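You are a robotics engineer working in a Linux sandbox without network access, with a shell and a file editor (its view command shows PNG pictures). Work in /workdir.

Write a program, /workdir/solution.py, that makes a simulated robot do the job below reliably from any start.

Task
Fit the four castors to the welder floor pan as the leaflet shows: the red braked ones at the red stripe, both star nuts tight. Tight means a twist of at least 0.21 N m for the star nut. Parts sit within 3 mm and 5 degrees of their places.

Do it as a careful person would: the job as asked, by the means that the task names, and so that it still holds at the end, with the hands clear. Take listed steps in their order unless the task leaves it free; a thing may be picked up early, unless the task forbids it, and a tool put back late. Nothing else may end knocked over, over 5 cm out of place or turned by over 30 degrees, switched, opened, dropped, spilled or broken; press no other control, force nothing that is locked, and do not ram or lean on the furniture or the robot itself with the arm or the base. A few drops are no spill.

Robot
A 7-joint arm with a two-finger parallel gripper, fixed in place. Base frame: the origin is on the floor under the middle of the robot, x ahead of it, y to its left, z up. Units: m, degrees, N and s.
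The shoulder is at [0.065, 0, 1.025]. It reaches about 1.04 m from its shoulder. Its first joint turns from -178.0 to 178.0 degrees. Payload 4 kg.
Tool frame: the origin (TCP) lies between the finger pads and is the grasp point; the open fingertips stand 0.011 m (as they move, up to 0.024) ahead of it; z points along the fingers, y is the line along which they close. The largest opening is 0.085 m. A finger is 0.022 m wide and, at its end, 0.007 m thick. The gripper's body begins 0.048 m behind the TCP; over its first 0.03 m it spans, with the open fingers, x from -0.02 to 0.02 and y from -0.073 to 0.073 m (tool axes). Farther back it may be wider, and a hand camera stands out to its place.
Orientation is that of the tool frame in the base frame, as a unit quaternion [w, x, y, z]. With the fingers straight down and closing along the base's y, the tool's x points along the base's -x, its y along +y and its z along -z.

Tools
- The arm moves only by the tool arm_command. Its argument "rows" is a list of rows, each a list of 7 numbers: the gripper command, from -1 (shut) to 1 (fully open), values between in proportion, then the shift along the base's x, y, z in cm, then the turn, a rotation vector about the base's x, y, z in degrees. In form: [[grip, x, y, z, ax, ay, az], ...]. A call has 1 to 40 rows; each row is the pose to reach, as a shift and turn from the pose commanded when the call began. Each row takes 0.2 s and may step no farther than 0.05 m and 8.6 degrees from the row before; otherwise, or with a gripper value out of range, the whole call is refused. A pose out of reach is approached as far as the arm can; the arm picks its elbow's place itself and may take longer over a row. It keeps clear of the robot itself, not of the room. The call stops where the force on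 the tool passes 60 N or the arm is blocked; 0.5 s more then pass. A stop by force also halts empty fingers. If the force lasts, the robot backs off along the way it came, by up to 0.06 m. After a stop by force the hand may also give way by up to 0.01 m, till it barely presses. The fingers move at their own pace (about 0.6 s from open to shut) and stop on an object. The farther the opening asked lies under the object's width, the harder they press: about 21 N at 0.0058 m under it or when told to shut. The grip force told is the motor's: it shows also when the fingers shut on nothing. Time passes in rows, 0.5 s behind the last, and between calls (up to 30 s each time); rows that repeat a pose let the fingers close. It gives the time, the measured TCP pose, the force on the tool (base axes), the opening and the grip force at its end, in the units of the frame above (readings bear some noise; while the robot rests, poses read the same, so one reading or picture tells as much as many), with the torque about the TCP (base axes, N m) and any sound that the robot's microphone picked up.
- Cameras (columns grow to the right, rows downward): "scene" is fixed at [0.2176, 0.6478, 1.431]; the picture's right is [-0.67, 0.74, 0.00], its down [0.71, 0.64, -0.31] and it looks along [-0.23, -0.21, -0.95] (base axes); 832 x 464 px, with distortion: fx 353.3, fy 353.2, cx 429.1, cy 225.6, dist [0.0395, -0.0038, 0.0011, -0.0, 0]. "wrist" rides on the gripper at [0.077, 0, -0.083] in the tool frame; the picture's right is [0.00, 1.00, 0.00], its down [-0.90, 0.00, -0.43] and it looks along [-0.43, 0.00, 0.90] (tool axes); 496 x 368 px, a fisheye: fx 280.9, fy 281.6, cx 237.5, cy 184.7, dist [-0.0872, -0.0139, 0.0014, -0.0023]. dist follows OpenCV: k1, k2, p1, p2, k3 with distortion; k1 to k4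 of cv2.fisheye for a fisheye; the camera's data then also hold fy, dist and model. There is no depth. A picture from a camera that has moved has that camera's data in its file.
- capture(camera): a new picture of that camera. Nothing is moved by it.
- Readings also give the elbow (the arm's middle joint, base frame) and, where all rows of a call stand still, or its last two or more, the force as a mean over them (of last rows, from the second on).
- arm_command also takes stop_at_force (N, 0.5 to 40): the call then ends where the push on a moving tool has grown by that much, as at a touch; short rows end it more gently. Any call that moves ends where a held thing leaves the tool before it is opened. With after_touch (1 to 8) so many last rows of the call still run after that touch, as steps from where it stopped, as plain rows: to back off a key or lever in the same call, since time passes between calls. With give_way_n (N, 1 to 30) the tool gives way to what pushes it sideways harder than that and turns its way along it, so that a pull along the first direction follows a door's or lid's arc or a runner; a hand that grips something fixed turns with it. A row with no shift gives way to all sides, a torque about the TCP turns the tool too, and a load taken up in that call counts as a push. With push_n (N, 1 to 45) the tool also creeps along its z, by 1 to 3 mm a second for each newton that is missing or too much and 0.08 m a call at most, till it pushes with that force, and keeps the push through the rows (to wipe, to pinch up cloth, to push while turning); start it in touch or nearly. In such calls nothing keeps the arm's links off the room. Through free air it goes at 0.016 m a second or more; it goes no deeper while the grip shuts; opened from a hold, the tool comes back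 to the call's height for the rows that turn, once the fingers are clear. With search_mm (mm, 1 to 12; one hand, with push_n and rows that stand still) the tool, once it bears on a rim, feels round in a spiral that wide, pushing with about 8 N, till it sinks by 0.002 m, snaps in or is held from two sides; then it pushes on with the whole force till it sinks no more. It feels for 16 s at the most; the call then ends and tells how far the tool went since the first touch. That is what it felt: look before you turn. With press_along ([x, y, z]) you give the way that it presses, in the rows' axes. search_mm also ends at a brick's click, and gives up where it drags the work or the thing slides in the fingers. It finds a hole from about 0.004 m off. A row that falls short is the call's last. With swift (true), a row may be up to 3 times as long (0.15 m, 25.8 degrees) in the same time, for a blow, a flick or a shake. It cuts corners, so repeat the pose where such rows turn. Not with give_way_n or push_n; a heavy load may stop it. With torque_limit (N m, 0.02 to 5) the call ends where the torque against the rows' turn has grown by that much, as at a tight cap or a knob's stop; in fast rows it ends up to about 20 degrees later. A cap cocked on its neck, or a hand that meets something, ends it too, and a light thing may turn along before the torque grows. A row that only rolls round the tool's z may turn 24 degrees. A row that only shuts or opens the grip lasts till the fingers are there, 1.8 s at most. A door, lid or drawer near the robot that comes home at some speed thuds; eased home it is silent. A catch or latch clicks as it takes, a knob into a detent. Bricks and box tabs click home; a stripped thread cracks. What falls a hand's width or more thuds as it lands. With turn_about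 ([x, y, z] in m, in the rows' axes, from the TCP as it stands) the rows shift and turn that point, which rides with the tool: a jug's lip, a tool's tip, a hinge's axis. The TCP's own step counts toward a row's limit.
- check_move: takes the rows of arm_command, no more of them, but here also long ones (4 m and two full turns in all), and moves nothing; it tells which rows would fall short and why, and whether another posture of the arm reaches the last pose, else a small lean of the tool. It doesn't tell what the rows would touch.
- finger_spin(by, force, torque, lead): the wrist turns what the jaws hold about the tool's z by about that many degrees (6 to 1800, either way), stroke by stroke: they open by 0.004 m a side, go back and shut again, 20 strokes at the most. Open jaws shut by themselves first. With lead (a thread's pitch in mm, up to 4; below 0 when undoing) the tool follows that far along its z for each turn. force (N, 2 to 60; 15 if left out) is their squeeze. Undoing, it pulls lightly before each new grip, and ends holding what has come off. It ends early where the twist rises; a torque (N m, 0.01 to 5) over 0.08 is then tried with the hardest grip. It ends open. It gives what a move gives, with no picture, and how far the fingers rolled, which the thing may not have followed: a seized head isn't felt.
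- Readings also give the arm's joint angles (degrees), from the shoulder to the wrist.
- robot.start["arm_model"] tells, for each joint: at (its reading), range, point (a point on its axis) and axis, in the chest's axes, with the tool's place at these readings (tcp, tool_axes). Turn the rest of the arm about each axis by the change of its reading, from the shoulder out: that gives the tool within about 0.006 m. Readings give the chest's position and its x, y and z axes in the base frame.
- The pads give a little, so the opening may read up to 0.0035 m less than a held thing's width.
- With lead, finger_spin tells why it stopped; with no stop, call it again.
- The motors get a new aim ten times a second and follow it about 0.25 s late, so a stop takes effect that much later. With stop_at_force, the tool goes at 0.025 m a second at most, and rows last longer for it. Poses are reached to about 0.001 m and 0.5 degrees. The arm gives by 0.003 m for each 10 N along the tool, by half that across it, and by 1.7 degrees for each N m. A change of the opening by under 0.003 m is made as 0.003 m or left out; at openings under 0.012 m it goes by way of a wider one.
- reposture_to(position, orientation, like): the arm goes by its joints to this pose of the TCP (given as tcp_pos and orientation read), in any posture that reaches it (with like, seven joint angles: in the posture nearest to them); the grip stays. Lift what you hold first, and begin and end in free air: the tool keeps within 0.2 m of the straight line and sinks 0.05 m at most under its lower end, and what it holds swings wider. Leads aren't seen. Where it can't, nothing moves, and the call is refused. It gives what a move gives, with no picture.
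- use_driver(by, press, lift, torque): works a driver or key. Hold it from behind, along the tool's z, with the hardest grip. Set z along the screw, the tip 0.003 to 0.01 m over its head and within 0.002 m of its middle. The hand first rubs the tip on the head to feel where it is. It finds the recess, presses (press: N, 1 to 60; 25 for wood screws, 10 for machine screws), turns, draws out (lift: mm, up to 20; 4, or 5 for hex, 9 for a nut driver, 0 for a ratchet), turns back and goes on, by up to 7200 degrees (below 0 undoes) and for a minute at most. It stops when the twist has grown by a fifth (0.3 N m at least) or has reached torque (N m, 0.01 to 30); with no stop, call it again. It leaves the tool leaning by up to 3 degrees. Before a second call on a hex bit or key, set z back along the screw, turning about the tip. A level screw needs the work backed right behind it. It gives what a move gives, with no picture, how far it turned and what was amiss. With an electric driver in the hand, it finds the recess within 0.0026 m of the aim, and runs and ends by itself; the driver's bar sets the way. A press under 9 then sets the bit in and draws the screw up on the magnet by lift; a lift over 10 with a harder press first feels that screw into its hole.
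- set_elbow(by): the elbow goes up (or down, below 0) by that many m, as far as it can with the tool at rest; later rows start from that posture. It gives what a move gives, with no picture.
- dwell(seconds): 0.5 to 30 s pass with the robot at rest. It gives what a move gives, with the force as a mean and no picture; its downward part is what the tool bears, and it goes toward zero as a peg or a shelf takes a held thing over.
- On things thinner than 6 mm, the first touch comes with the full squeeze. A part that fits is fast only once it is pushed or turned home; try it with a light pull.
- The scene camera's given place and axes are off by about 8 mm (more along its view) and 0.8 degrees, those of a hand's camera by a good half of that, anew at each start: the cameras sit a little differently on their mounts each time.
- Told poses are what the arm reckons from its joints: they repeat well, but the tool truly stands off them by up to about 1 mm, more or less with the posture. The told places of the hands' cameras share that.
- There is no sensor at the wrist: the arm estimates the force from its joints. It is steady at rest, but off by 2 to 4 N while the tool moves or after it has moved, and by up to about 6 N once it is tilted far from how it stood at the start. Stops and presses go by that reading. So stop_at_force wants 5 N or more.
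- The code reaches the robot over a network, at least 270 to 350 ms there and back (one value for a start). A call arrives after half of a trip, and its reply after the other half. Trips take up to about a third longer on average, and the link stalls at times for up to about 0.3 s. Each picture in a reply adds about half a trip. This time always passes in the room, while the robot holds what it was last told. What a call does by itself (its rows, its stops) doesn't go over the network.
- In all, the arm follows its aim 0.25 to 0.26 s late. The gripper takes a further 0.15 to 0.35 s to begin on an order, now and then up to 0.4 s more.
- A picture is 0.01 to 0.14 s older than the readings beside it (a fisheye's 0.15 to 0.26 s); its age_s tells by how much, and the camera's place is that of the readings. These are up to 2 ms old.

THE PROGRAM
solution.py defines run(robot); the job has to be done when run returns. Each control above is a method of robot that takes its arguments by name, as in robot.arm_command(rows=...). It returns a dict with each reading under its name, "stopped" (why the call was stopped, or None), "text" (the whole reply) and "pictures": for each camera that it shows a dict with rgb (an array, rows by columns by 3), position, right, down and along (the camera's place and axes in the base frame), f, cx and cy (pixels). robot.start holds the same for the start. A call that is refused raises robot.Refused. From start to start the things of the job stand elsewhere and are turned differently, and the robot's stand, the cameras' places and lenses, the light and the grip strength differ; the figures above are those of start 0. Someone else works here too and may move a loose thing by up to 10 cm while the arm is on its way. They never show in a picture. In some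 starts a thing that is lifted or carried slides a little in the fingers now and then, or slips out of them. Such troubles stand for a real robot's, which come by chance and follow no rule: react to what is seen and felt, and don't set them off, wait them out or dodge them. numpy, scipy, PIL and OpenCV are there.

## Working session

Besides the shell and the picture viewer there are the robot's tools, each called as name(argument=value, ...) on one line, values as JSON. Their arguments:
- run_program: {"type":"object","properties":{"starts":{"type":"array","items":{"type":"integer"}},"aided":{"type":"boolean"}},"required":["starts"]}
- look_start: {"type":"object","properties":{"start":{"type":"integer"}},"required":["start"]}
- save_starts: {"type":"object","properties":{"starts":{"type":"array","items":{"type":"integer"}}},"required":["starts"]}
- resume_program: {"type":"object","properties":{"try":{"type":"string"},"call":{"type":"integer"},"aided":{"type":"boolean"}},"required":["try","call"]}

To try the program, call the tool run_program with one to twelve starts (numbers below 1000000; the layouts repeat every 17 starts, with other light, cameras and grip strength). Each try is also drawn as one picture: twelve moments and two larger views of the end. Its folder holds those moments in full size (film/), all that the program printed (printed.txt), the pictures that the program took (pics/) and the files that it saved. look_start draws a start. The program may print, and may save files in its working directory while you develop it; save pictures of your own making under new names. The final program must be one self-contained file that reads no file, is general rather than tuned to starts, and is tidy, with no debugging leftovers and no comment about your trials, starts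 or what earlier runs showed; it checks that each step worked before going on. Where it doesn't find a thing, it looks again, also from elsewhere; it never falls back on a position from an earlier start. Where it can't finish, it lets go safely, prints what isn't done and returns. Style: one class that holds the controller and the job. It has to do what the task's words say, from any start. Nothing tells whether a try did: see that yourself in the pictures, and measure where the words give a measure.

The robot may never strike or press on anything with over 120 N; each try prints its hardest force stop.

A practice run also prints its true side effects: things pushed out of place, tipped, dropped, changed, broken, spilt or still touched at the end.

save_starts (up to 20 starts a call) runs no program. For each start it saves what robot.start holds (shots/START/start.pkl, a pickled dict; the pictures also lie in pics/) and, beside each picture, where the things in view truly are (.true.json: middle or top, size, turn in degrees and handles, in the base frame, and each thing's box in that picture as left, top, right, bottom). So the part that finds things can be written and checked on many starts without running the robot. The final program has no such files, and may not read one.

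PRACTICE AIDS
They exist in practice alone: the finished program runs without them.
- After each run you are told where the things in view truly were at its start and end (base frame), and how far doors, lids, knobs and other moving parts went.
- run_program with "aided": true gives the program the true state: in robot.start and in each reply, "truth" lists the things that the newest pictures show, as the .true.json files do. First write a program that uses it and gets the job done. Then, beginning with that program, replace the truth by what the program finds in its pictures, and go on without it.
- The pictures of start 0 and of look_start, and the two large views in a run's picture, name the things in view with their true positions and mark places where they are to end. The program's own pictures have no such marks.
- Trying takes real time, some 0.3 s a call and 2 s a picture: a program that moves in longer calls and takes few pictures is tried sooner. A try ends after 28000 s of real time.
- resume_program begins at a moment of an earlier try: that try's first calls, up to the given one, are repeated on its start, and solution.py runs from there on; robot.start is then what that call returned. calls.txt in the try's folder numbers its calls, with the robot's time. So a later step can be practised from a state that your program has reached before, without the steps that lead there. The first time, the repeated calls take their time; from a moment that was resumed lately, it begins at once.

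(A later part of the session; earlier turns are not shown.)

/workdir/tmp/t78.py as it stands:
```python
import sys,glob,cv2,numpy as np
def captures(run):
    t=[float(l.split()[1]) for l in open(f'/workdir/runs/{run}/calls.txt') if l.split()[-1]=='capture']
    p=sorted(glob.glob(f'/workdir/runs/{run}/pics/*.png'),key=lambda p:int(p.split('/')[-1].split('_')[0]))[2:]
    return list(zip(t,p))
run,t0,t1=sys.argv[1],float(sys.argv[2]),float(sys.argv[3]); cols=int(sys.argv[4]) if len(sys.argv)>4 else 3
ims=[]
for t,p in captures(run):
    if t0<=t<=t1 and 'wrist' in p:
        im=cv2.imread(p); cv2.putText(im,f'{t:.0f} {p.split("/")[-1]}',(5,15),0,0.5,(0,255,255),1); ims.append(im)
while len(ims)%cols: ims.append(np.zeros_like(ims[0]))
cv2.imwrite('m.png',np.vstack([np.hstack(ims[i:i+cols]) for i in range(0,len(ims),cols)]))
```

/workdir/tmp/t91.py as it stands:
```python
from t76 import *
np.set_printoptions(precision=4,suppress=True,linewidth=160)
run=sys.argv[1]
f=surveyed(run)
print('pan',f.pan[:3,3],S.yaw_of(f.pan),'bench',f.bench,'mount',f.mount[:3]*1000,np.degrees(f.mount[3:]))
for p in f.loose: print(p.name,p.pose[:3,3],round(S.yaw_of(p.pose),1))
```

run_program(starts=[271,272,273,274,275,276,277,278,279,280,281,282])

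```text
start 271: the program ran to its end; ended at 1449 s after 646 calls; force stops 0; side effects: none; picture: runs/074_start271/film.png
truly, at the start (base frame, m): welder floor pan middle [0.404, 0.449, 0.756], turned 43.0 degrees; braked castor middle [0.432, 0.25, 0.732], turned 164.0 degrees; braked castor middle [0.215, 0.597, 0.732], turned -118.0 degrees; clamp bar middle [0.053, 0.538, 0.739], turned 64.0 degrees; wide washer middle [0.168, 0.411, 0.746], turned -31.0 degrees; plain castor middle [0.257, 0.732, 0.732], turned -131.0 degrees; plain castor middle [0.609, 0.363, 0.732], turned -164.0 degrees; clamp bar middle [0.497, 0.164, 0.739], turned -75.0 degrees; wide washer middle [0.218, 0.382, 0.746], turned -31.0 degrees; star nut middle [0.082, 0.419, 0.736], turned 68.0 degrees; star nut middle [0.285, 0.169, 0.736], turned -149.0 degrees; brass outlet guide middle [-0.019, 0.629, 0.746], turned 45.0 degrees; grooved feed roll middle [-0.078, 0.665, 0.736], turned -45.0 degrees; braked castor wheel middle [0.208, 0.585, 0.771], turned to -0.0 degrees (shut 0.0, open 360.0); washer rest middle [0.193, 0.397, 0.737], turned -31.0 degrees; thumb nut middle [0.042, 0.693, 0.736], turned -45.0 degrees
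truly, at the end (base frame, m): welder floor pan middle [0.404, 0.449, 0.756], turned 43.0 degrees; braked castor middle [0.293, 0.435, 0.752], turned 133.0 degrees; braked castor middle [0.383, 0.339, 0.752], turned -47.0 degrees; clamp bar middle [0.337, 0.387, 0.76], turned 43.0 degrees; plain castor middle [0.424, 0.559, 0.752], turned 133.0 degrees; plain castor middle [0.514, 0.463, 0.752], turned -47.0 degrees; clamp bar middle [0.469, 0.511, 0.76], turned 43.0 degrees; star nut middle [0.338, 0.387, 0.778], turned -5.0 degrees; star nut middle [0.469, 0.511, 0.778], turned -86.0 degrees; plain castor wheel middle [0.414, 0.569, 0.791], turned to 0.2 degrees (shut 0.0, open 360.0); plain castor wheel middle [0.524, 0.453, 0.791], turned to -0.2 degrees (shut 0.0, open 360.0); plain castor fork middle [0.421, 0.562, 0.772], turned to -0.5 degrees (shut 0.0, open 360.0); plain castor fork middle [0.517, 0.459, 0.772], turned to 0.3 degrees (shut 0.0, open 360.0); castor base leaflet middle [0.547, 0.686, 0.863], turned -44.0 degrees; braked castor wheel middle [0.393, 0.329, 0.791], turned to -0.2 degrees (shut 0.0, open 360.0); braked castor wheel middle [0.283, 0.444, 0.791], turned to 0.4 degrees (shut 0.0, open 360.0)
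truly, parts that move: braked castor wheel turns from 0 (shut) to 360 (open) degrees: -0 at the start, -0 to 0.4 on the way, 0.1 at the end; braked castor wheel turns from 0 (shut) to 360 (open) degrees: -0 at the start, -0 to -0 on the way, -0 at the end; braked castor wheel turns from 0 (shut) to 360 (open) degrees: -0 at the start, -0 to -0 on the way, -0 at the end; braked castor pedal turns from 0 (shut) to 24 (open) degrees: -0 at the start, -0 to -0 on the way, -0 at the end; braked castor fork turns from 0 (shut) to 360 (open) degrees: 0 at the start, -0.1 to 1.7 on the way, 1.7 at the end; braked castor pedal turns from 0 (shut) to 24 (open) degrees: -0 at the start, -0 to -0 on the way, -0 at the end; braked castor pedal turns from 0 (shut) to 24 (open) degrees: -0 at the start, -0 to -0 on the way, -0 at the end; plain castor wheel turns from 0 (shut) to 360 (open) degrees: -0 at the start, -0.2 to 0.1 on the way, -0.2 at the end
Setback after 442 s: the clamp bar is not where it was
Done: all four castors are fitted and both nuts are tight.

start 272: the program ran to its end; ended at 1575 s after 672 calls; force stops 0; side effects: none; picture: runs/074_start272/film.png
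truly, at the start (base frame, m): welder floor pan middle [0.388, 0.551, 0.756], turned -45.0 degrees; braked castor middle [0.461, 0.359, 0.732], turned 81.0 degrees; braked castor middle [0.162, 0.685, 0.732], turned 103.0 degrees; clamp bar middle [0.06, 0.649, 0.739], turned 19.0 degrees; wide washer middle [0.267, 0.418, 0.746], turned -42.0 degrees; plain castor middle [0.255, 0.704, 0.732], turned -146.0 degrees; plain castor middle [0.578, 0.386, 0.732], turned -19.0 degrees; clamp bar middle [0.382, 0.256, 0.739], turned -171.0 degrees; wide washer middle [0.311, 0.38, 0.746], turned -42.0 degrees; star nut middle [0.12, 0.563, 0.736], turned 61.0 degrees; star nut middle [0.271, 0.324, 0.736], turned -121.0 degrees; washer rest middle [0.289, 0.399, 0.737], turned -42.0 degrees; braked castor wheel middle [0.159, 0.699, 0.771], turned to -0.0 degrees (shut 0.0, open 360.0); braked castor fork middle [0.161, 0.69, 0.752], turned to 0.0 degrees (shut 0.0, open 360.0); plain castor wheel middle [0.243, 0.696, 0.771], turned to -0.0 degrees (shut 0.0, open 360.0); plain castor fork middle [0.251, 0.701, 0.752], turned to 0.0 degrees (shut 0.0, open 360.0)
truly, at the end (base frame, m): welder floor pan middle [0.388, 0.551, 0.756], turned -46.0 degrees; braked castor middle [0.372, 0.661, 0.752], turned 44.0 degrees; braked castor middle [0.278, 0.569, 0.752], turned -136.0 degrees; clamp bar middle [0.324, 0.615, 0.76], turned -46.0 degrees; plain castor middle [0.403, 0.441, 0.752], turned -135.0 degrees; plain castor middle [0.498, 0.533, 0.752], turned 45.0 degrees; clamp bar middle [0.451, 0.487, 0.76], turned 133.0 degrees; star nut middle [0.451, 0.486, 0.778], turned 69.0 degrees; star nut middle [0.325, 0.615, 0.778], turned -109.0 degrees; plain castor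 wheel middle [0.508, 0.542, 0.791], turned to -1.0 degrees (shut 0.0, open 360.0); plain castor wheel middle [0.394, 0.431, 0.791], turned to -0.4 degrees (shut 0.0, open 360.0); plain castor fork middle [0.502, 0.536, 0.772], turned to -0.7 degrees (shut 0.0, open 360.0); plain castor fork middle [0.4, 0.437, 0.772], turned to 0.4 degrees (shut 0.0, open 360.0); braked castor wheel middle [0.381, 0.671, 0.791], turned to -1.8 degrees (shut 0.0, open 360.0); braked castor wheel middle [0.268, 0.559, 0.791], turned to -104.1 degrees (shut 0.0, open 360.0); braked castor fork middle [0.375, 0.665, 0.772], turned to 0.4 degrees (shut 0.0, open 360.0)
truly, parts that move: braked castor wheel turns from 0 (shut) to 360 (open) degrees: -0 at the start, -105.6 to 15.2 on the way, -1.8 at the end; braked castor fork turns from 0 (shut) to 360 (open) degrees: 0 at the start, -0.5 to 1 on the way, 0.4 at the end; plain castor wheel turns from 0 (shut) to 360 (open) degrees: -0 at the start, -0.4 to 0.1 on the way, -0.4 at the end; plain castor fork turns from 0 (shut) to 360 (open) degrees: 0 at the start, -0.7 to 0.5 on the way, 0.5 at the end; braked castor pedal turns from 0 (shut) to 24 (open) degrees: -0 at the start, -0 to -0 on the way, -0 at the end; braked castor fork turns from 0 (shut) to 360 (open) degrees: 0 at the start, 0 to 0 on the way, 0 at the end; braked castor fork turns from 0 (shut) to 360 (open) degrees: 0.3 at the start, 0.3 to 0.8 on the way, 0.6 at the end; braked castor fork turns from 0 (shut) to 360 (open) degrees: 0 at the start, 0 to 0 on the way, 0 at the end
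Done: all four castors are fitted and both nuts are tight.

start 273: the program ran to its end; ended at 1393 s after 591 calls; force stops 0; side effects: none; picture: runs/074_start273/film.png
truly, at the start (base frame, m): welder floor pan middle [0.311, 0.513, 0.756], turned -49.0 degrees; braked castor middle [0.438, 0.366, 0.732], turned -150.0 degrees; braked castor middle [0.068, 0.612, 0.732], turned -106.0 degrees; clamp bar middle [0.169, 0.707, 0.739], turned 52.0 degrees; wide washer middle [0.179, 0.387, 0.746], turned -36.0 degrees; plain castor middle [0.242, 0.741, 0.732], turned -124.0 degrees; plain castor middle [0.514, 0.407, 0.732], turned 20.0 degrees; clamp bar middle [0.441, 0.194, 0.739], turned 179.0 degrees; wide washer middle [0.225, 0.353, 0.746], turned -36.0 degrees; star nut middle [0.083, 0.443, 0.736], turned 51.0 degrees; star nut middle [0.388, 0.28, 0.736], turned -24.0 degrees; braked castor wheel middle [0.426, 0.359, 0.771], turned to -0.0 degrees (shut 0.0, open 360.0); braked castor fork middle [0.434, 0.363, 0.752], turned to 0.0 degrees (shut 0.0, open 360.0); braked castor pedal middle [0.408, 0.349, 0.742], turned to -0.0 degrees (shut 0.0, open 24.0); washer rest middle [0.202, 0.37, 0.737], turned -36.0 degrees; plain castor wheel middle [0.528, 0.412, 0.771], turned to -0.0 degrees (shut 0.0, open 360.0)
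truly, at the end (base frame, m): welder floor pan middle [0.311, 0.513, 0.756], turned -49.0 degrees; braked castor middle [0.202, 0.537, 0.752], turned -139.0 degrees; braked castor middle [0.302, 0.624, 0.752], turned 41.0 degrees; clamp bar middle [0.37, 0.445, 0.76], turned -49.0 degrees; plain castor middle [0.32, 0.402, 0.752], turned -139.0 degrees; plain castor middle [0.42, 0.489, 0.752], turned 41.0 degrees; clamp bar middle [0.252, 0.581, 0.76], turned 132.0 degrees; star nut middle [0.37, 0.445, 0.778], turned 51.0 degrees; star nut middle [0.252, 0.581, 0.778], turned -15.0 degrees; plain castor wheel middle [0.309, 0.393, 0.791], turned to -0.4 degrees (shut 0.0, open 360.0); plain castor wheel middle [0.43, 0.498, 0.791], turned to -0.2 degrees (shut 0.0, open 360.0); plain castor fork middle [0.316, 0.399, 0.772], turned to 0.5 degrees (shut 0.0, open 360.0); plain castor fork middle [0.423, 0.492, 0.772], turned to 0.8 degrees (shut 0.0, open 360.0); braked castor wheel middle [0.191, 0.528, 0.791], turned to 0.2 degrees (shut 0.0, open 360.0); braked castor wheel middle [0.312, 0.633, 0.791], turned to -0.9 degrees (shut 0.0, open 360.0); braked castor fork middle [0.198, 0.534, 0.772], turned to -0.6 degrees (shut 0.0, open 360.0)
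truly, parts that move: braked castor wheel turns from 0 (shut) to 360 (open) degrees: -0 at the start, -0.9 to 0.2 on the way, 0.2 at the end; braked castor fork turns from 0 (shut) to 360 (open) degrees: 0 at the start, -0.6 to 0.8 on the way, -0.6 at the end; braked castor pedal turns from 0 (shut) to 24 (open) degrees: -0 at the start, -0 to -0 on the way, -0 at the end; plain castor wheel turns from 0 (shut) to 360 (open) degrees: -0 at the start, -0 to 0.8 on the way, -0 at the end; plain castor fork turns from 0 (shut) to 360 (open) degrees: 0 at the start, 0 to 0.9 on the way, 0.5 at the end; braked castor wheel turns from 0 (shut) to 360 (open) degrees: -0 at the start, -0 to 0.1 on the way, 0.1 at the end; braked castor wheel turns from 0 (shut) to 360 (open) degrees: -0 at the start, -0 to -0 on the way, -0 at the end; braked castor pedal turns from 0 (shut) to 24 (open) degrees: -0 at the start, -0 to -0 on the way, -0 at the end
Done: all four castors are fitted and both nuts are tight.

start 274: the program ran to its end; ended at 1336 s after 575 calls; force stops 0; side effects: none; picture: runs/074_start274/film.png
truly, at the start (base frame, m): welder floor pan middle [0.326, 0.466, 0.756], turned -44.0 degrees; braked castor middle [0.379, 0.226, 0.732], turned 32.0 degrees; braked castor middle [0.17, 0.584, 0.732], turned -47.0 degrees; clamp bar middle [0.095, 0.744, 0.739], turned 142.0 degrees; wide washer middle [0.171, 0.421, 0.746], turned -43.0 degrees; plain castor middle [0.371, 0.678, 0.732], turned 115.0 degrees; plain castor middle [0.617, 0.365, 0.732], turned -133.0 degrees; clamp bar middle [0.456, 0.576, 0.739], turned -137.0 degrees; wide washer middle [0.213, 0.381, 0.746], turned -43.0 degrees; star nut middle [0.067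, 0.482, 0.736], turned -167.0 degrees; star nut middle [0.29, 0.295, 0.736], turned -157.0 degrees; braked castor wheel middle [0.18, 0.574, 0.771], turned to -0.0 degrees (shut 0.0, open 360.0); washer rest middle [0.192, 0.401, 0.737], turned -43.0 degrees; braked castor fork middle [0.174, 0.58, 0.752], turned to 0.0 degrees (shut 0.0, open 360.0); braked castor pedal middle [0.194, 0.559, 0.742], turned to -0.0 degrees (shut 0.0, open 24.0); braked castor wheel middle [0.391, 0.234, 0.771], turned to -0.0 degrees (shut 0.0, open 360.0)
truly, at the end (base frame, m): welder floor pan middle [0.326, 0.466, 0.756], turned -45.0 degrees; braked castor middle [0.308, 0.577, 0.752], turned 45.0 degrees; braked castor middle [0.215, 0.483, 0.752], turned -135.0 degrees; clamp bar middle [0.39, 0.403, 0.76], turned 135.0 degrees; plain castor middle [0.436, 0.451, 0.752], turned 45.0 degrees; plain castor middle [0.344, 0.357, 0.752], turned -135.0 degrees; clamp bar middle [0.261, 0.53, 0.76], turned 136.0 degrees; star nut middle [0.261, 0.53, 0.778], turned -162.0 degrees; star nut middle [0.39, 0.403, 0.778], turned -153.0 degrees; plain castor wheel middle [0.334, 0.347, 0.791], turned to -0.4 degrees (shut 0.0, open 360.0); plain castor wheel middle [0.446, 0.46, 0.791], turned to -0.6 degrees (shut 0.0, open 360.0); plain castor fork middle [0.34, 0.353, 0.772], turned to 0.8 degrees (shut 0.0, open 360.0); plain castor fork middle [0.44, 0.454, 0.772], turned to -0.1 degrees (shut 0.0, open 360.0); braked castor wheel middle [0.318, 0.586, 0.791], turned to -0.9 degrees (shut 0.0, open 360.0); braked castor wheel middle [0.205, 0.473, 0.791], turned to 0.3 degrees (shut 0.0, open 360.0); braked castor fork middle [0.312, 0.58, 0.772], turned to 0.0 degrees (shut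 0.0, open 360.0)
truly, parts that move: braked castor wheel turns from 0 (shut) to 360 (open) degrees: -0 at the start, -0 to -0 on the way, 0 at the end; braked castor fork turns from 0 (shut) to 360 (open) degrees: 0 at the start, -0.6 to 0.2 on the way, 0 at the end; braked castor pedal turns from 0 (shut) to 24 (open) degrees: -0 at the start, -0 to -0 on the way, -0 at the end; braked castor wheel turns from 0 (shut) to 360 (open) degrees: -0 at the start, -0 to -0 on the way, -0 at the end; braked castor wheel turns from 0 (shut) to 360 (open) degrees: -0 at the start, -0.9 to -0 on the way, -0.9 at the end; plain castor wheel turns from 0 (shut) to 360 (open) degrees: -0 at the start, -0.4 to 0.1 on the way, -0.4 at the end; plain castor fork turns from 0 (shut) to 360 (open) degrees: 0 at the start, -0.2 to 0.7 on the way, 0.7 at the end; braked castor pedal turns from 0 (shut) to 24 (open) degrees: -0 at the start, -0 to -0 on the way, -0 at the end
Done: all four castors are fitted and both nuts are tight.

start 275: the program ran to its end; ended at 1490 s after 649 calls; force stops 0; side effects: none; picture: runs/074_start275/film.png
truly, at the start (base frame, m): welder floor pan middle [0.5, 0.562, 0.756], turned -71.0 degrees; braked castor middle [0.59, 0.35, 0.732], turned 117.0 degrees; braked castor middle [0.259, 0.683, 0.732], turned -141.0 degrees; clamp bar middle [0.167, 0.596, 0.739], turned 7.0 degrees; wide washer middle [0.276, 0.502, 0.746], turned -42.0 degrees; plain castor middle [0.339, 0.76, 0.732], turned 167.0 degrees; plain castor middle [0.66, 0.253, 0.732], turned 76.0 degrees; clamp bar middle [0.547, 0.211, 0.739], turned 27.0 degrees; wide washer middle [0.319, 0.463, 0.746], turned -42.0 degrees; star nut middle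 [0.37, 0.406, 0.736], turned -44.0 degrees; star nut middle [0.391, 0.307, 0.736], turned -101.0 degrees; washer rest middle [0.297, 0.483, 0.737], turned -42.0 degrees; braked castor wheel middle [0.248, 0.675, 0.771], turned to -0.0 degrees (shut 0.0, open 360.0); braked castor pedal middle [0.232, 0.662, 0.742], turned to -0.0 degrees (shut 0.0, open 24.0); braked castor fork middle [0.255, 0.68, 0.752], turned to 0.0 degrees (shut 0.0, open 360.0); brass outlet guide middle [0.123, 0.7, 0.746], turned 45.0 degrees
truly, at the end (base frame, m): welder floor pan middle [0.498, 0.561, 0.756], turned -70.0 degrees; braked castor middle [0.53, 0.668, 0.752], turned 20.0 degrees; braked castor middle [0.406, 0.624, 0.752], turned -160.0 degrees; clamp bar middle [0.469, 0.646, 0.76], turned 110.0 degrees; plain castor middle [0.59, 0.498, 0.752], turned 20.0 degrees; plain castor middle [0.466, 0.454, 0.752], turned -160.0 degrees; clamp bar middle [0.529, 0.477, 0.76], turned 110.0 degrees; star nut middle [0.529, 0.476, 0.778], turned -65.0 degrees; star nut middle [0.468, 0.646, 0.778], turned -105.0 degrees; braked castor wheel middle [0.393, 0.619, 0.791], turned to -1.4 degrees (shut 0.0, open 360.0); braked castor fork middle [0.401, 0.622, 0.772], turned to 0.3 degrees (shut 0.0, open 360.0); braked castor wheel middle [0.543, 0.673, 0.791], turned to -3.1 degrees (shut 0.0, open 360.0); braked castor fork middle [0.535, 0.669, 0.772], turned to 1.4 degrees (shut 0.0, open 360.0); plain castor wheel middle [0.453, 0.45, 0.791], turned to -2.1 degrees (shut 0.0, open 360.0); plain castor fork middle [0.462, 0.453, 0.772], turned to -1.1 degrees (shut 0.0, open 360.0); plain castor wheel middle [0.604, 0.503, 0.791], turned to 1.1 degrees (shut 0.0, open 360.0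)
truly, parts that move: braked castor wheel turns from 0 (shut) to 360 (open) degrees: -0 at the start, -0.6 to 0.5 on the way, -0.5 at the end; braked castor pedal turns from 0 (shut) to 24 (open) degrees: -0 at the start, -0 to -0 on the way, -0 at the end; braked castor fork turns from 0 (shut) to 360 (open) degrees: 0 at the start, 0 to 1.4 on the way, 0.4 at the end; braked castor wheel turns from 0 (shut) to 360 (open) degrees: -0 at the start, -0 to -0 on the way, -0 at the end; braked castor wheel turns from 0 (shut) to 360 (open) degrees: -0 at the start, -0 to -0 on the way, -0 at the end; plain castor wheel turns from 0 (shut) to 360 (open) degrees: -0 at the start, -0.2 to 21.2 on the way, 0.4 at the end; plain castor fork turns from 0 (shut) to 360 (open) degrees: 0 at the start, -1.1 to 0.3 on the way, -1.1 at the end; braked castor pedal turns from 0 (shut) to 24 (open) degrees: -0 at the start, -0 to -0 on the way, -0 at the end
Done: all four castors are fitted and both nuts are tight.

start 276: the program ran to its end; ended at 1414 s after 615 calls; force stops 0; side effects: none; picture: runs/074_start276/film.png
truly, at the start (base frame, m): welder floor pan middle [0.409, 0.453, 0.756], turned -47.0 degrees; braked castor middle [0.545, 0.271, 0.732], turned -121.0 degrees; braked castor middle [0.257, 0.571, 0.732], turned -72.0 degrees; clamp bar middle [0.078, 0.581, 0.739], turned 122.0 degrees; wide washer middle [0.356, 0.292, 0.746], turned -50.0 degrees; plain castor middle [0.215, 0.648, 0.732], turned -47.0 degrees; plain castor middle [0.61, 0.385, 0.732], turned -54.0 degrees; clamp bar middle [0.531, 0.13, 0.739], turned 167.0 degrees; wide washer middle [0.393, 0.248, 0.746], turned -50.0 degrees; star nut middle [0.197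, 0.514, 0.736], turned -93.0 degrees; star nut middle [0.416, 0.167, 0.736], turned -35.0 degrees; washer rest middle [0.375, 0.27, 0.737], turned -50.0 degrees; braked castor wheel middle [0.538, 0.259, 0.771], turned to -0.0 degrees (shut 0.0, open 360.0); braked castor fork middle [0.543, 0.267, 0.752], turned to 0.0 degrees (shut 0.0, open 360.0); braked castor pedal middle [0.528, 0.242, 0.742], turned to -0.0 degrees (shut 0.0, open 24.0); plain castor wheel middle [0.618, 0.374, 0.771], turned to -0.0 degrees (shut 0.0, open 360.0)
truly, at the end (base frame, m): welder floor pan middle [0.408, 0.453, 0.756], turned -47.0 degrees; braked castor middle [0.299, 0.474, 0.752], turned -137.0 degrees; braked castor middle [0.396, 0.564, 0.752], turned 43.0 degrees; clamp bar middle [0.347, 0.518, 0.76], turned 133.0 degrees; plain castor middle [0.421, 0.342, 0.752], turned -137.0 degrees; plain castor middle [0.518, 0.431, 0.752], turned 43.0 degrees; clamp bar middle [0.469, 0.387, 0.76], turned 133.0 degrees; star nut middle [0.469, 0.387, 0.778], turned -90.0 degrees; star nut middle [0.347, 0.519, 0.778], turned -29.0 degrees; plain castor wheel middle [0.528, 0.441, 0.791], turned to -1.2 degrees (shut 0.0, open 360.0); plain castor wheel middle [0.41, 0.333, 0.791], turned to -0.5 degrees (shut 0.0, open 360.0); plain castor fork middle [0.521, 0.435, 0.772], turned to 2.0 degrees (shut 0.0, open 360.0); plain castor fork middle [0.417, 0.339, 0.772], turned to 0.4 degrees (shut 0.0, open 360.0); braked castor wheel middle [0.406, 0.573, 0.791], turned to -1.5 degrees (shut 0.0, open 360.0); braked castor wheel middle [0.288, 0.465, 0.791], turned to 0.4 degrees (shut 0.0, open 360.0); washer rest middle [0.375, 0.27, 0.737], turned -50.0 degrees
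truly, parts that move: braked castor wheel turns from 0 (shut) to 360 (open) degrees: -0 at the start, -1.5 to -0 on the way, -1.5 at the end; braked castor fork turns from 0 (shut) to 360 (open) degrees: 0 at the start, -0.2 to 0.3 on the way, -0.2 at the end; braked castor pedal turns from 0 (shut) to 24 (open) degrees: -0 at the start, -0 to -0 on the way, -0 at the end; plain castor wheel turns from 0 (shut) to 360 (open) degrees: -0 at the start, -0.2 to -0 on the way, -0.2 at the end; plain castor wheel turns from 0 (shut) to 360 (open) degrees: -0 at the start, -0 to -0 on the way, -0 at the end; plain castor wheel turns from 0 (shut) to 360 (open) degrees: -0 at the start, -0 to -0 on the way, -0 at the end; plain castor fork turns from 0 (shut) to 360 (open) degrees: 0 at the start, -0.1 to 2.2 on the way, 0.3 at the end; braked castor wheel turns from 0 (shut) to 360 (open) degrees: -0 at the start, -0 to -0 on the way, -0 at the end
Setback after 431 s: the clamp bar is not where it was
Done: all four castors are fitted and both nuts are tight.

start 277: the program ran to its end; ended at 1363 s after 589 calls; force stops 0; side effects: none; picture: runs/074_start277/film.png
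truly, at the start (base frame, m): welder floor pan middle [0.357, 0.544, 0.756], turned 15.0 degrees; braked castor middle [0.446, 0.265, 0.732], turned 64.0 degrees; braked castor middle [0.094, 0.632, 0.732], turned 16.0 degrees; clamp bar middle [0.188, 0.8, 0.739], turned -43.0 degrees; wide washer middle [0.156, 0.423, 0.746], turned -48.0 degrees; plain castor middle [0.216, 0.687, 0.732], turned 48.0 degrees; plain castor middle [0.474, 0.378, 0.732], turned -107.0 degrees; clamp bar middle [0.542, 0.257, 0.739], turned 133.0 degrees; wide washer middle [0.195, 0.38, 0.746], turned -48.0 degrees; star nut middle [0.07, 0.527, 0.736], turned -130.0 degrees; star nut middle [0.344, 0.206, 0.736], turned 4.0 degrees; washer rest middle [0.175, 0.402, 0.737], turned -48.0 degrees; braked castor wheel middle [0.452, 0.278, 0.771], turned to -0.0 degrees (shut 0.0, open 360.0); plain castor wheel middle [0.47, 0.365, 0.771], turned to -0.0 degrees (shut 0.0, open 360.0); braked castor fork middle [0.448, 0.27, 0.752], turned to 0.0 degrees (shut 0.0, open 360.0); plain castor fork middle [0.473, 0.373, 0.752], turned to 0.0 degrees (shut 0.0, open 360.0)
truly, at the end (base frame, m): welder floor pan middle [0.356, 0.544, 0.756], turned 15.0 degrees; braked castor middle [0.252, 0.585, 0.752], turned 105.0 degrees; braked castor middle [0.287, 0.457, 0.752], turned -75.0 degrees; clamp bar middle [0.443, 0.568, 0.76], turned 16.0 degrees; plain castor middle [0.425, 0.632, 0.752], turned 105.0 degrees; plain castor middle [0.46, 0.505, 0.752], turned -75.0 degrees; clamp bar middle [0.27, 0.521, 0.76], turned -164.0 degrees; star nut middle [0.443, 0.568, 0.778], turned 145.0 degrees; star nut middle [0.27, 0.521, 0.778], turned 54.0 degrees; plain castor wheel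 middle [0.464, 0.491, 0.791], turned to 0.0 degrees (shut 0.0, open 360.0); plain castor fork middle [0.462, 0.5, 0.772], turned to 0.1 degrees (shut 0.0, open 360.0); plain castor wheel middle [0.422, 0.646, 0.791], turned to -0.2 degrees (shut 0.0, open 360.0); plain castor fork middle [0.424, 0.637, 0.772], turned to 0.1 degrees (shut 0.0, open 360.0); braked castor wheel middle [0.291, 0.444, 0.791], turned to -0.1 degrees (shut 0.0, open 360.0); braked castor fork middle [0.288, 0.453, 0.772], turned to 0.3 degrees (shut 0.0, open 360.0); braked castor wheel middle [0.249, 0.598, 0.791], turned to 0.0 degrees (shut 0.0, open 360.0)
truly, parts that move: braked castor wheel turns from 0 (shut) to 360 (open) degrees: -0 at the start, -0.1 to -0 on the way, -0.1 at the end; plain castor wheel turns from 0 (shut) to 360 (open) degrees: -0 at the start, -0.1 to 0.1 on the way, 0.1 at the end; braked castor fork turns from 0 (shut) to 360 (open) degrees: 0 at the start, -0.6 to 0.5 on the way, 0.3 at the end; plain castor fork turns from 0 (shut) to 360 (open) degrees: 0 at the start, 0 to 0.1 on the way, 0 at the end; plain castor wheel turns from 0 (shut) to 360 (open) degrees: -0 at the start, -0 to -0 on the way, -0 at the end; plain castor fork turns from 0 (shut) to 360 (open) degrees: 0 at the start, 0 to 0 on the way, 0 at the end; plain castor wheel turns from 0 (shut) to 360 (open) degrees: -0 at the start, -0 to -0 on the way, -0 at the end; plain castor fork turns from 0 (shut) to 360 (open) degrees: 0 at the start, 0 to 0 on the way, 0 at the end
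Done: all four castors are fitted and both nuts are tight.

start 278: the program ran to its end; ended at 4780 s after 1988 calls; force stops 0; side effects: none; picture: runs/074_start278/film.png
truly, at the start (base frame, m): welder floor pan middle [0.364, 0.478, 0.756], turned 132.0 degrees; braked castor middle [0.503, 0.299, 0.732], turned -166.0 degrees; braked castor middle [0.216, 0.626, 0.732], turned 174.0 degrees; clamp bar middle [0.187, 0.454, 0.739], turned 55.0 degrees; wide washer middle [0.22, 0.374, 0.746], turned -45.0 degrees; plain castor middle [0.29, 0.769, 0.732], turned 98.0 degrees; plain castor middle [0.629, 0.364, 0.732], turned 155.0 degrees; clamp bar middle [0.384, 0.235, 0.739], turned -80.0 degrees; wide washer middle [0.261, 0.333, 0.746], turned -45.0 degrees; star nut middle [0.142, 0.405, 0.736], turned -27.0 degrees; star nut middle [0.326, 0.297, 0.736], turned 37.0 degrees; braked castor wheel middle [0.489, 0.295, 0.771], turned to -0.0 degrees (shut 0.0, open 360.0); braked castor fork middle [0.498, 0.297, 0.752], turned to 0.0 degrees (shut 0.0, open 360.0); braked castor pedal middle [0.469, 0.291, 0.742], turned to -0.0 degrees (shut 0.0, open 24.0); plain castor wheel middle [0.617, 0.369, 0.771], turned to -0.0 degrees (shut 0.0, open 360.0); plain castor fork middle [0.625, 0.366, 0.752], turned to 0.0 degrees (shut 0.0, open 360.0)
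truly, at the end (base frame, m): welder floor pan middle [0.193, 0.546, 0.756], turned 136.0 degrees; braked castor middle [0.212, 0.436, 0.752], turned -134.0 degrees; braked castor middle [0.304, 0.531, 0.752], turned 46.0 degrees; clamp bar middle [0.365, 0.402, 0.739], turned 141.0 degrees; wide washer middle [0.21, 0.361, 0.746], turned -34.0 degrees; plain castor middle [0.17, 0.65, 0.757], turned 46.0 degrees; plain castor middle [0.083, 0.562, 0.752], turned -134.0 degrees; clamp bar middle [0.259, 0.483, 0.761], turned -45.0 degrees; wide washer middle [0.257, 0.329, 0.746], turned -33.0 degrees; star nut middle [0.142, 0.405, 0.736], turned -27.0 degrees; star nut middle [0.326, 0.297, 0.736], turned 37.0 degrees; braked castor wheel middle [0.315, 0.538, 0.791], turned to 8.9 degrees (shut 0.0, open 360.0); braked castor fork middle [0.308, 0.533, 0.772], turned to -12.8 degrees (shut 0.0, open 360.0); braked castor wheel middle [0.202, 0.426, 0.791], turned to 5.7 degrees (shut 0.0, open 360.0); braked castor fork middle [0.209, 0.433, 0.772], turned to 2.0 degrees (shut 0.0, open 360.0); braked castor pedal middle [0.332, 0.55, 0.762], turned to -0.0 degrees (shut 0.0, open 24.0)
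truly, parts that move: braked castor wheel turns from 0 (shut) to 360 (open) degrees: -0 at the start, -0.2 to 8.9 on the way, 8.9 at the end; braked castor fork turns from 0 (shut) to 360 (open) degrees: 0 at the start, -12 to 1.9 on the way, 1.7 at the end; braked castor pedal turns from 0 (shut) to 24 (open) degrees: -0 at the start, -0 to -0 on the way, -0 at the end; plain castor wheel turns from 0 (shut) to 360 (open) degrees: -0 at the start, -6 to 32.2 on the way, 32.2 at the end; plain castor fork turns from 0 (shut) to 360 (open) degrees: 0 at the start, -3 to 3.6 on the way, -3 at the end; braked castor wheel turns from 0 (shut) to 360 (open) degrees: -0 at the start, -0 to -0 on the way, -0 at the end; braked castor wheel turns from 0 (shut) to 360 (open) degrees: -0 at the start, -0 to -0 on the way, -0 at the end; braked castor wheel turns from 0 (shut) to 360 (open) degrees: 0.1 at the start, 0.1 to 0.1 on the way, 0.1 at the end
Setback after 567 s: the clamp bar does not go on
Setback after 771 s: the clamp bar does not go on
Setback after 976 s: the clamp bar does not go on
Setback after 1175 s: the clamp bar does not go on
Setback after 1378 s: the clamp bar does not go on
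Setback after 1579 s: the clamp bar does not go on
Setback after 1786 s: the clamp bar does not go on
Setback after 1989 s: the clamp bar does not go on
Setback after 2193 s: the clamp bar does not go on
Setback after 2392 s: the clamp bar does not go on
Setback after 2590 s: the clamp bar does not go on
Setback after 2792 s: the clamp bar does not go on
Setback after 2992 s: the clamp bar does not go on
Setback after 3188 s: the clamp bar does not go on
Setback after 3396 s: the clamp bar does not go on
Setback after 3591 s: the clamp bar does not go on
Setback after 3782 s: the clamp bar does not go on
Setback after 3949 s: the clamp bar does not go on
Setback after 4143 s: the clamp bar does not go on
Setback after 4348 s: the clamp bar does not go on
Setback after 4551 s: the clamp bar does not go on
Setback after 4760 s: the clamp bar does not go on
Not done: fit a clamp bar, fit a washer, fit a washer, fit a star nut, fit a star nut, tighten a star nut, tighten a star nut

start 279: the program ran to its end; ended at 1300 s after 566 calls; force stops 0; side effects: none; picture: runs/074_start279/film.png
truly, at the start (base frame, m): welder floor pan middle [0.402, 0.552, 0.756], turned -41.0 degrees; braked castor middle [0.433, 0.284, 0.732], turned 28.0 degrees; braked castor middle [0.16, 0.558, 0.732], turned -87.0 degrees; clamp bar middle [0.117, 0.665, 0.739], turned 97.0 degrees; wide washer middle [0.243, 0.421, 0.746], turned -50.0 degrees; plain castor middle [0.238, 0.725, 0.732], turned -79.0 degrees; plain castor middle [0.542, 0.379, 0.732], turned -16.0 degrees; clamp bar middle [0.328, 0.291, 0.739], turned -133.0 degrees; wide washer middle [0.281, 0.377, 0.746], turned -50.0 degrees; star nut middle [0.213, 0.498, 0.736], turned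 6.0 degrees; star nut middle [0.482, 0.335, 0.736], turned 160.0 degrees; braked castor wheel middle [0.446, 0.291, 0.771], turned to -0.0 degrees (shut 0.0, open 360.0); braked castor fork middle [0.438, 0.287, 0.752], turned to 0.0 degrees (shut 0.0, open 360.0); braked castor pedal middle [0.464, 0.3, 0.742], turned to -0.0 degrees (shut 0.0, open 24.0); washer rest middle [0.262, 0.399, 0.737], turned -50.0 degrees; plain castor wheel middle [0.556, 0.375, 0.771], turned to -0.0 degrees (shut 0.0, open 360.0)
truly, at the end (base frame, m): welder floor pan middle [0.401, 0.552, 0.756], turned -41.0 degrees; braked castor middle [0.377, 0.661, 0.752], turned 49.0 degrees; braked castor middle [0.29, 0.562, 0.752], turned -131.0 degrees; clamp bar middle [0.333, 0.611, 0.76], turned 140.0 degrees; plain castor middle [0.425, 0.443, 0.752], turned -131.0 degrees; plain castor middle [0.512, 0.542, 0.752], turned 49.0 degrees; clamp bar middle [0.468, 0.493, 0.76], turned -41.0 degrees; star nut middle [0.468, 0.493, 0.778], turned 35.0 degrees; star nut middle [0.333, 0.612, 0.778], turned -179.0 degrees; plain castor wheel middle [0.416, 0.433, 0.791], turned to -0.8 degrees (shut 0.0, open 360.0); plain castor wheel middle [0.521, 0.553, 0.791], turned to -1.3 degrees (shut 0.0, open 360.0); plain castor fork middle [0.422, 0.44, 0.772], turned to 0.6 degrees (shut 0.0, open 360.0); plain castor fork middle [0.515, 0.546, 0.772], turned to 0.4 degrees (shut 0.0, open 360.0); braked castor wheel middle [0.28, 0.551, 0.791], turned to 1.1 degrees (shut 0.0, open 360.0); braked castor wheel middle [0.386, 0.672, 0.791], turned to -1.8 degrees (shut 0.0, open 360.0); braked castor fork middle [0.286, 0.558, 0.772], turned to 0.6 degrees (shut 0.0, open 360.0)
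truly, parts that move: braked castor wheel turns from 0 (shut) to 360 (open) degrees: -0 at the start, -0.1 to 1.1 on the way, 1.1 at the end; braked castor fork turns from 0 (shut) to 360 (open) degrees: 0 at the start, -0.4 to 0.8 on the way, 0.6 at the end; braked castor pedal turns from 0 (shut) to 24 (open) degrees: -0 at the start, -0 to -0 on the way, -0 at the end; plain castor wheel turns from 0 (shut) to 360 (open) degrees: -0 at the start, -0.2 to -0 on the way, -0.2 at the end; plain castor fork turns from 0 (shut) to 360 (open) degrees: 0 at the start, 0 to 0.6 on the way, 0.6 at the end; plain castor wheel turns from 0 (shut) to 360 (open) degrees: -0 at the start, -0 to -0 on the way, -0 at the end; plain castor wheel turns from 0 (shut) to 360 (open) degrees: -0 at the start, -0 to -0 on the way, -0 at the end; braked castor wheel turns from 0 (shut) to 360 (open) degrees: 0.1 at the start, 0.1 to 0.1 on the way, 0.1 at the end
Done: all four castors are fitted and both nuts are tight.

start 280: the program ran to its end; ended at 1373 s after 597 calls; force stops 0; side effects: none; picture: runs/074_start280/film.png
truly, at the start (base frame, m): welder floor pan middle [0.404, 0.496, 0.756], turned -41.0 degrees; braked castor middle [0.348, 0.307, 0.732], turned 93.0 degrees; braked castor middle [0.168, 0.573, 0.732], turned -166.0 degrees; clamp bar middle [0.117, 0.504, 0.739], turned -109.0 degrees; wide washer middle [0.218, 0.386, 0.746], turned -55.0 degrees; plain castor middle [0.294, 0.677, 0.732], turned -26.0 degrees; plain castor middle [0.589, 0.368, 0.732], turned -41.0 degrees; clamp bar middle [0.488, 0.175, 0.739], turned 157.0 degrees; wide washer middle [0.251, 0.338, 0.746], turned -55.0 degrees; star nut middle [0.152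, 0.416, 0.736], turned 58.0 degrees; star nut middle [0.269, 0.432, 0.736], turned 136.0 degrees; braked castor wheel middle [0.155, 0.569, 0.771], turned to -0.0 degrees (shut 0.0, open 360.0); braked castor fork middle [0.164, 0.572, 0.752], turned to 0.0 degrees (shut 0.0, open 360.0); washer rest middle [0.234, 0.362, 0.737], turned -55.0 degrees; braked castor pedal middle [0.135, 0.564, 0.742], turned to -0.0 degrees (shut 0.0, open 24.0); braked castor wheel middle [0.347, 0.321, 0.771], turned to -0.0 degrees (shut 0.0, open 360.0)
truly, at the end (base frame, m): welder floor pan middle [0.404, 0.496, 0.756], turned -41.0 degrees; braked castor middle [0.38, 0.605, 0.752], turned 49.0 degrees; braked castor middle [0.293, 0.506, 0.752], turned -131.0 degrees; clamp bar middle [0.472, 0.437, 0.76], turned 139.0 degrees; plain castor middle [0.428, 0.387, 0.752], turned -131.0 degrees; plain castor middle [0.515, 0.486, 0.752], turned 49.0 degrees; clamp bar middle [0.336, 0.556, 0.76], turned 139.0 degrees; star nut middle [0.337, 0.556, 0.778], turned -112.0 degrees; star nut middle [0.471, 0.437, 0.778], turned 51.0 degrees; plain castor wheel middle [0.419, 0.377, 0.791], turned to -4.0 degrees (shut 0.0, open 360.0); plain castor wheel middle [0.524, 0.496, 0.791], turned to -1.2 degrees (shut 0.0, open 360.0); plain castor fork middle [0.425, 0.383, 0.772], turned to -0.2 degrees (shut 0.0, open 360.0); plain castor fork middle [0.519, 0.49, 0.772], turned to 0.3 degrees (shut 0.0, open 360.0); braked castor wheel middle [0.284, 0.495, 0.791], turned to -1.0 degrees (shut 0.0, open 360.0); braked castor wheel middle [0.389, 0.615, 0.791], turned to 0.1 degrees (shut 0.0, open 360.0); braked castor fork middle [0.29, 0.502, 0.772], turned to 1.0 degrees (shut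 0.0, open 360.0)
truly, parts that move: braked castor wheel turns from 0 (shut) to 360 (open) degrees: -0 at the start, -0 to -0 on the way, -0 at the end; braked castor fork turns from 0 (shut) to 360 (open) degrees: 0 at the start, 0 to 1.5 on the way, 1 at the end; braked castor pedal turns from 0 (shut) to 24 (open) degrees: -0 at the start, -0 to -0 on the way, -0 at the end; braked castor wheel turns from 0 (shut) to 360 (open) degrees: -0 at the start, -0 to -0 on the way, -0 at the end; braked castor wheel turns from 0 (shut) to 360 (open) degrees: -0 at the start, -1 to 0.9 on the way, -1 at the end; plain castor wheel turns from 0 (shut) to 360 (open) degrees: -0 at the start, -3.9 to 0.1 on the way, -3.9 at the end; plain castor fork turns from 0 (shut) to 360 (open) degrees: 0 at the start, -0.2 to 0.3 on the way, -0.1 at the end; braked castor wheel turns from 0 (shut) to 360 (open) degrees: -0.4 at the start, -1 to -0.4 on the way, -1 at the end
Done: all four castors are fitted and both nuts are tight.

start 281: the program ran to its end; ended at 1877 s after 807 calls; force stops 0; side effects: none; picture: runs/074_start281/film.png
truly, at the start (base frame, m): welder floor pan middle [0.415, 0.612, 0.756], turned -53.0 degrees; braked castor middle [0.46, 0.349, 0.732], turned -17.0 degrees; braked castor middle [0.211, 0.704, 0.732], turned 137.0 degrees; clamp bar middle [0.078, 0.683, 0.739], turned 81.0 degrees; wide washer middle [0.245, 0.483, 0.746], turned -61.0 degrees; plain castor middle [0.226, 0.808, 0.732], turned -53.0 degrees; plain castor middle [0.666, 0.46, 0.732], turned 49.0 degrees; clamp bar middle [0.587, 0.416, 0.739], turned 25.0 degrees; wide washer middle [0.273, 0.432, 0.746], turned -61.0 degrees; star nut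 middle [0.212, 0.606, 0.736], turned -143.0 degrees; star nut middle [0.354, 0.407, 0.736], turned -23.0 degrees; braked castor wheel middle [0.473, 0.345, 0.771], turned to -0.0 degrees (shut 0.0, open 360.0); braked castor fork middle [0.465, 0.347, 0.752], turned to 0.0 degrees (shut 0.0, open 360.0); braked castor pedal middle [0.493, 0.339, 0.742], turned to -0.0 degrees (shut 0.0, open 24.0); plain castor wheel middle [0.675, 0.471, 0.771], turned to -0.0 degrees (shut 0.0, open 360.0); plain castor fork middle [0.669, 0.464, 0.752], turned to 0.0 degrees (shut 0.0, open 360.0)
truly, at the end (base frame, m): welder floor pan middle [0.415, 0.612, 0.756], turned -53.0 degrees; braked castor middle [0.308, 0.644, 0.752], turned -143.0 degrees; braked castor middle [0.414, 0.723, 0.752], turned 37.0 degrees; clamp bar middle [0.361, 0.683, 0.76], turned -52.0 degrees; plain castor middle [0.417, 0.5, 0.752], turned -143.0 degrees; plain castor middle [0.522, 0.579, 0.752], turned 37.0 degrees; clamp bar middle [0.47, 0.54, 0.76], turned -53.0 degrees; star nut middle [0.469, 0.54, 0.778], turned -149.0 degrees; star nut middle [0.361, 0.683, 0.778], turned -28.0 degrees; braked castor wheel middle [0.297, 0.635, 0.791], turned to -1.2 degrees (shut 0.0, open 360.0); braked castor fork middle [0.304, 0.641, 0.772], turned to 1.3 degrees (shut 0.0, open 360.0); braked castor wheel middle [0.425, 0.732, 0.791], turned to -1.0 degrees (shut 0.0, open 360.0); braked castor pedal middle [0.281, 0.623, 0.762], turned to -0.0 degrees (shut 0.0, open 24.0); braked castor fork middle [0.418, 0.726, 0.772], turned to 0.5 degrees (shut 0.0, open 360.0); plain castor wheel middle [0.406, 0.492, 0.791], turned to 293.3 degrees (shut 0.0, open 360.0); plain castor fork middle [0.413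, 0.497, 0.772], turned to 0.6 degrees (shut 0.0, open 360.0)
truly, parts that move: braked castor wheel turns from 0 (shut) to 360 (open) degrees: -0 at the start, -0.5 to 0.1 on the way, -0.5 at the end; braked castor fork turns from 0 (shut) to 360 (open) degrees: 0 at the start, 0 to 1.4 on the way, 1.4 at the end; braked castor pedal turns from 0 (shut) to 24 (open) degrees: -0 at the start, -0 to -0 on the way, -0 at the end; plain castor wheel turns from 0 (shut) to 360 (open) degrees: -0 at the start, -0 to 314.6 on the way, 293.3 at the end; plain castor fork turns from 0 (shut) to 360 (open) degrees: 0 at the start, -1 to 6.4 on the way, 0.6 at the end; braked castor wheel turns from 0 (shut) to 360 (open) degrees: -0 at the start, -0 to -0 on the way, -0 at the end; braked castor wheel turns from 0 (shut) to 360 (open) degrees: -0 at the start, -0 to -0 on the way, -0 at the end; braked castor fork turns from 0 (shut) to 360 (open) degrees: 0 at the start, 0 to 0 on the way, 0 at the end
Setback after 364 s: the arm did not get through (stopped in row 5: the held thing left the tool; the commanded pose is now the measured one)
Setback after 554 s: the arm did not get through (stopped in row 7: the held thing left the tool; the commanded pose is now the measured one)
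Setback after 1437 s: no star nut was found
Done: all four castors are fitted and both nuts are tight.

start 282: the program ran to its end; ended at 1337 s after 588 calls; force stops 0; side effects: none; picture: runs/074_start282/film.png
truly, at the start (base frame, m): welder floor pan middle [0.4, 0.513, 0.756], turned -45.0 degrees; braked castor middle [0.45, 0.306, 0.732], turned 45.0 degrees; braked castor middle [0.135, 0.685, 0.732], turned -41.0 degrees; clamp bar middle [0.211, 0.586, 0.739], turned -73.0 degrees; wide washer middle [0.297, 0.323, 0.746], turned -42.0 degrees; plain castor middle [0.282, 0.78, 0.732], turned 105.0 degrees; plain castor middle [0.59, 0.417, 0.732], turned 145.0 degrees; clamp bar middle [0.477, 0.186, 0.739], turned 30.0 degrees; wide washer middle [0.34, 0.284, 0.746], turned -42.0 degrees; star nut middle [0.221, 0.331, 0.736], turned -85.0 degrees; star nut middle [0.267, 0.381, 0.736], turned 89.0 degrees; braked castor wheel middle [0.46, 0.316, 0.771], turned to -0.0 degrees (shut 0.0, open 360.0); washer rest middle [0.318, 0.304, 0.737], turned -42.0 degrees; braked castor fork middle [0.453, 0.31, 0.752], turned to 0.0 degrees (shut 0.0, open 360.0); braked castor pedal middle [0.474, 0.33, 0.742], turned to -0.0 degrees (shut 0.0, open 24.0); plain castor wheel middle [0.578, 0.425, 0.771], turned to -0.0 degrees (shut 0.0, open 360.0)
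truly, at the end (base frame, m): welder floor pan middle [0.399, 0.513, 0.756], turned -45.0 degrees; braked castor middle [0.383, 0.623, 0.752], turned 45.0 degrees; braked castor middle [0.289, 0.53, 0.752], turned -135.0 degrees; clamp bar middle [0.336, 0.577, 0.76], turned -45.0 degrees; plain castor middle [0.51, 0.496, 0.752], turned 45.0 degrees; plain castor middle [0.416, 0.403, 0.752], turned -135.0 degrees; clamp bar middle [0.463, 0.449, 0.76], turned 135.0 degrees; star nut middle [0.336, 0.577, 0.778], turned -85.0 degrees; star nut middle [0.463, 0.449, 0.778], turned -47.0 degrees; plain castor wheel middle [0.52, 0.505, 0.791], turned to -0.7 degrees (shut 0.0, open 360.0); plain castor wheel middle [0.406, 0.393, 0.791], turned to -1.1 degrees (shut 0.0, open 360.0); plain castor fork middle [0.513, 0.499, 0.772], turned to 0.0 degrees (shut 0.0, open 360.0); plain castor fork middle [0.413, 0.399, 0.772], turned to -0.1 degrees (shut 0.0, open 360.0); braked castor wheel middle [0.392, 0.633, 0.791], turned to -1.0 degrees (shut 0.0, open 360.0); braked castor wheel middle [0.279, 0.52, 0.791], turned to 0.3 degrees (shut 0.0, open 360.0); braked castor fork middle [0.386, 0.627, 0.772], turned to 1.2 degrees (shut 0.0, open 360.0)
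truly, parts that move: braked castor wheel turns from 0 (shut) to 360 (open) degrees: -0 at the start, -1 to -0 on the way, -1 at the end; braked castor fork turns from 0 (shut) to 360 (open) degrees: 0 at the start, -0.6 to 1.2 on the way, 1.2 at the end; braked castor pedal turns from 0 (shut) to 24 (open) degrees: -0 at the start, -0 to -0 on the way, -0 at the end; plain castor wheel turns from 0 (shut) to 360 (open) degrees: -0 at the start, -0.5 to -0 on the way, -0.5 at the end; plain castor fork turns from 0 (shut) to 360 (open) degrees: 0 at the start, -0.3 to 0 on the way, -0.1 at the end; braked castor wheel turns from 0 (shut) to 360 (open) degrees: -0.3 at the start, -0.3 to -0.3 on the way, -0.3 at the end; braked castor wheel turns from 0 (shut) to 360 (open) degrees: -0 at the start, -0 to -0 on the way, -0 at the end; braked castor wheel turns from 0 (shut) to 360 (open) degrees: -0.3 at the start, -0.3 to -0.3 on the way, -0.3 at the end
Done: all four castors are fitted and both nuts are tight.
```

```bash
cd /workdir/tmp; export OMP_NUM_THREADS=1 OPENBLAS_NUM_THREADS=1; cmp ../solution.py sol_074.py && echo same; python t91.py 074_start278; awk '$2>195 && $2<400' ../runs/074_start278/calls.txt | awk '{printf "%s:%s%s ", $1,$2,($4=="capture"?"C":($4=="set_elbow"?"E":""))}'; python t78.py 074_start278 200 440 4
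```

```text
same
pan [0.3647 0.4769 0.7304] 132.52799971441573 bench 0.7304078696611906 mount [0.9871 2.3887 1.0713] [ 0.4156  0.3091 -0.3498]
braked castor [0.503  0.297  0.7304] -166.0
braked castor [0.216  0.625  0.7304] 174.0
plain castor [0.291  0.768  0.7304] 102.0
plain castor [0.63   0.363  0.7304] 156.0
clamp bar [0.1874 0.4526 0.7304] 146.0
clamp bar [0.385  0.2338 0.7304] 10.0
washer rest [0.2417 0.3517 0.7304] 136.0
star nut [0.327  0.2955 0.7304] -0.0
star nut [0.1435 0.4035 0.7304] -0.0
washer [0.2207 0.3727 0.7454] -0.0
washer [0.2617 0.3317 0.7454] -0.0
91:197.6 92:199.4 93:200.4 94:202.4 95:202.7C 96:204.6 97:206.6 98:208.8 99:210.2E 100:213.2 101:214.6 102:214.9C 103:216.6 104:219.4 105:220.6 106:221.8 107:223.0 108:224.4 109:225.6 110:225.9C 111:227.9 112:229.9 113:233.3 114:234.5 115:234.8C 116:243.5 117:245.9 118:246.2C 119:253.8 120:255.2 121:256.4 122:257.6 123:258.9 124:262.2 125:263.6 126:264.6 127:266.6 128:266.9C 129:268.8 130:270.4 131:272.4 132:273.6 133:276.8 134:278.2 135:278.6C 136:280.0 137:282.8 138:284.1 139:285.2 140:286.4 141:288.3 142:289.5 143:289.9C 144:292.3 145:295.9 146:298.3 147:300.4 148:301.6 149:301.9C 150:309.4 151:311.4 152:311.7C 153:319.4 154:320.8 155:322.0 156:323.2 157:324.4 158:328.6 159:329.8 160:330.8 161:332.8 162:333.1C 163:340.5 164:343.8 165:345.4 166:345.7C 167:347.3 168:349.9 169:351.1 170:352.3 171:353.5 172:355.4 173:356.6 174:356.9C 175:358.8 176:361.7 177:362.9 178:363.2C 179:369.5 180:371.5 181:371.8C 182:377.6 183:379.0 184:380.2 185:381.4 186:382.6 187:391.1 188:392.5 189:393.5 190:395.5 191:395.9C 192:398.0 193:399.7 
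```

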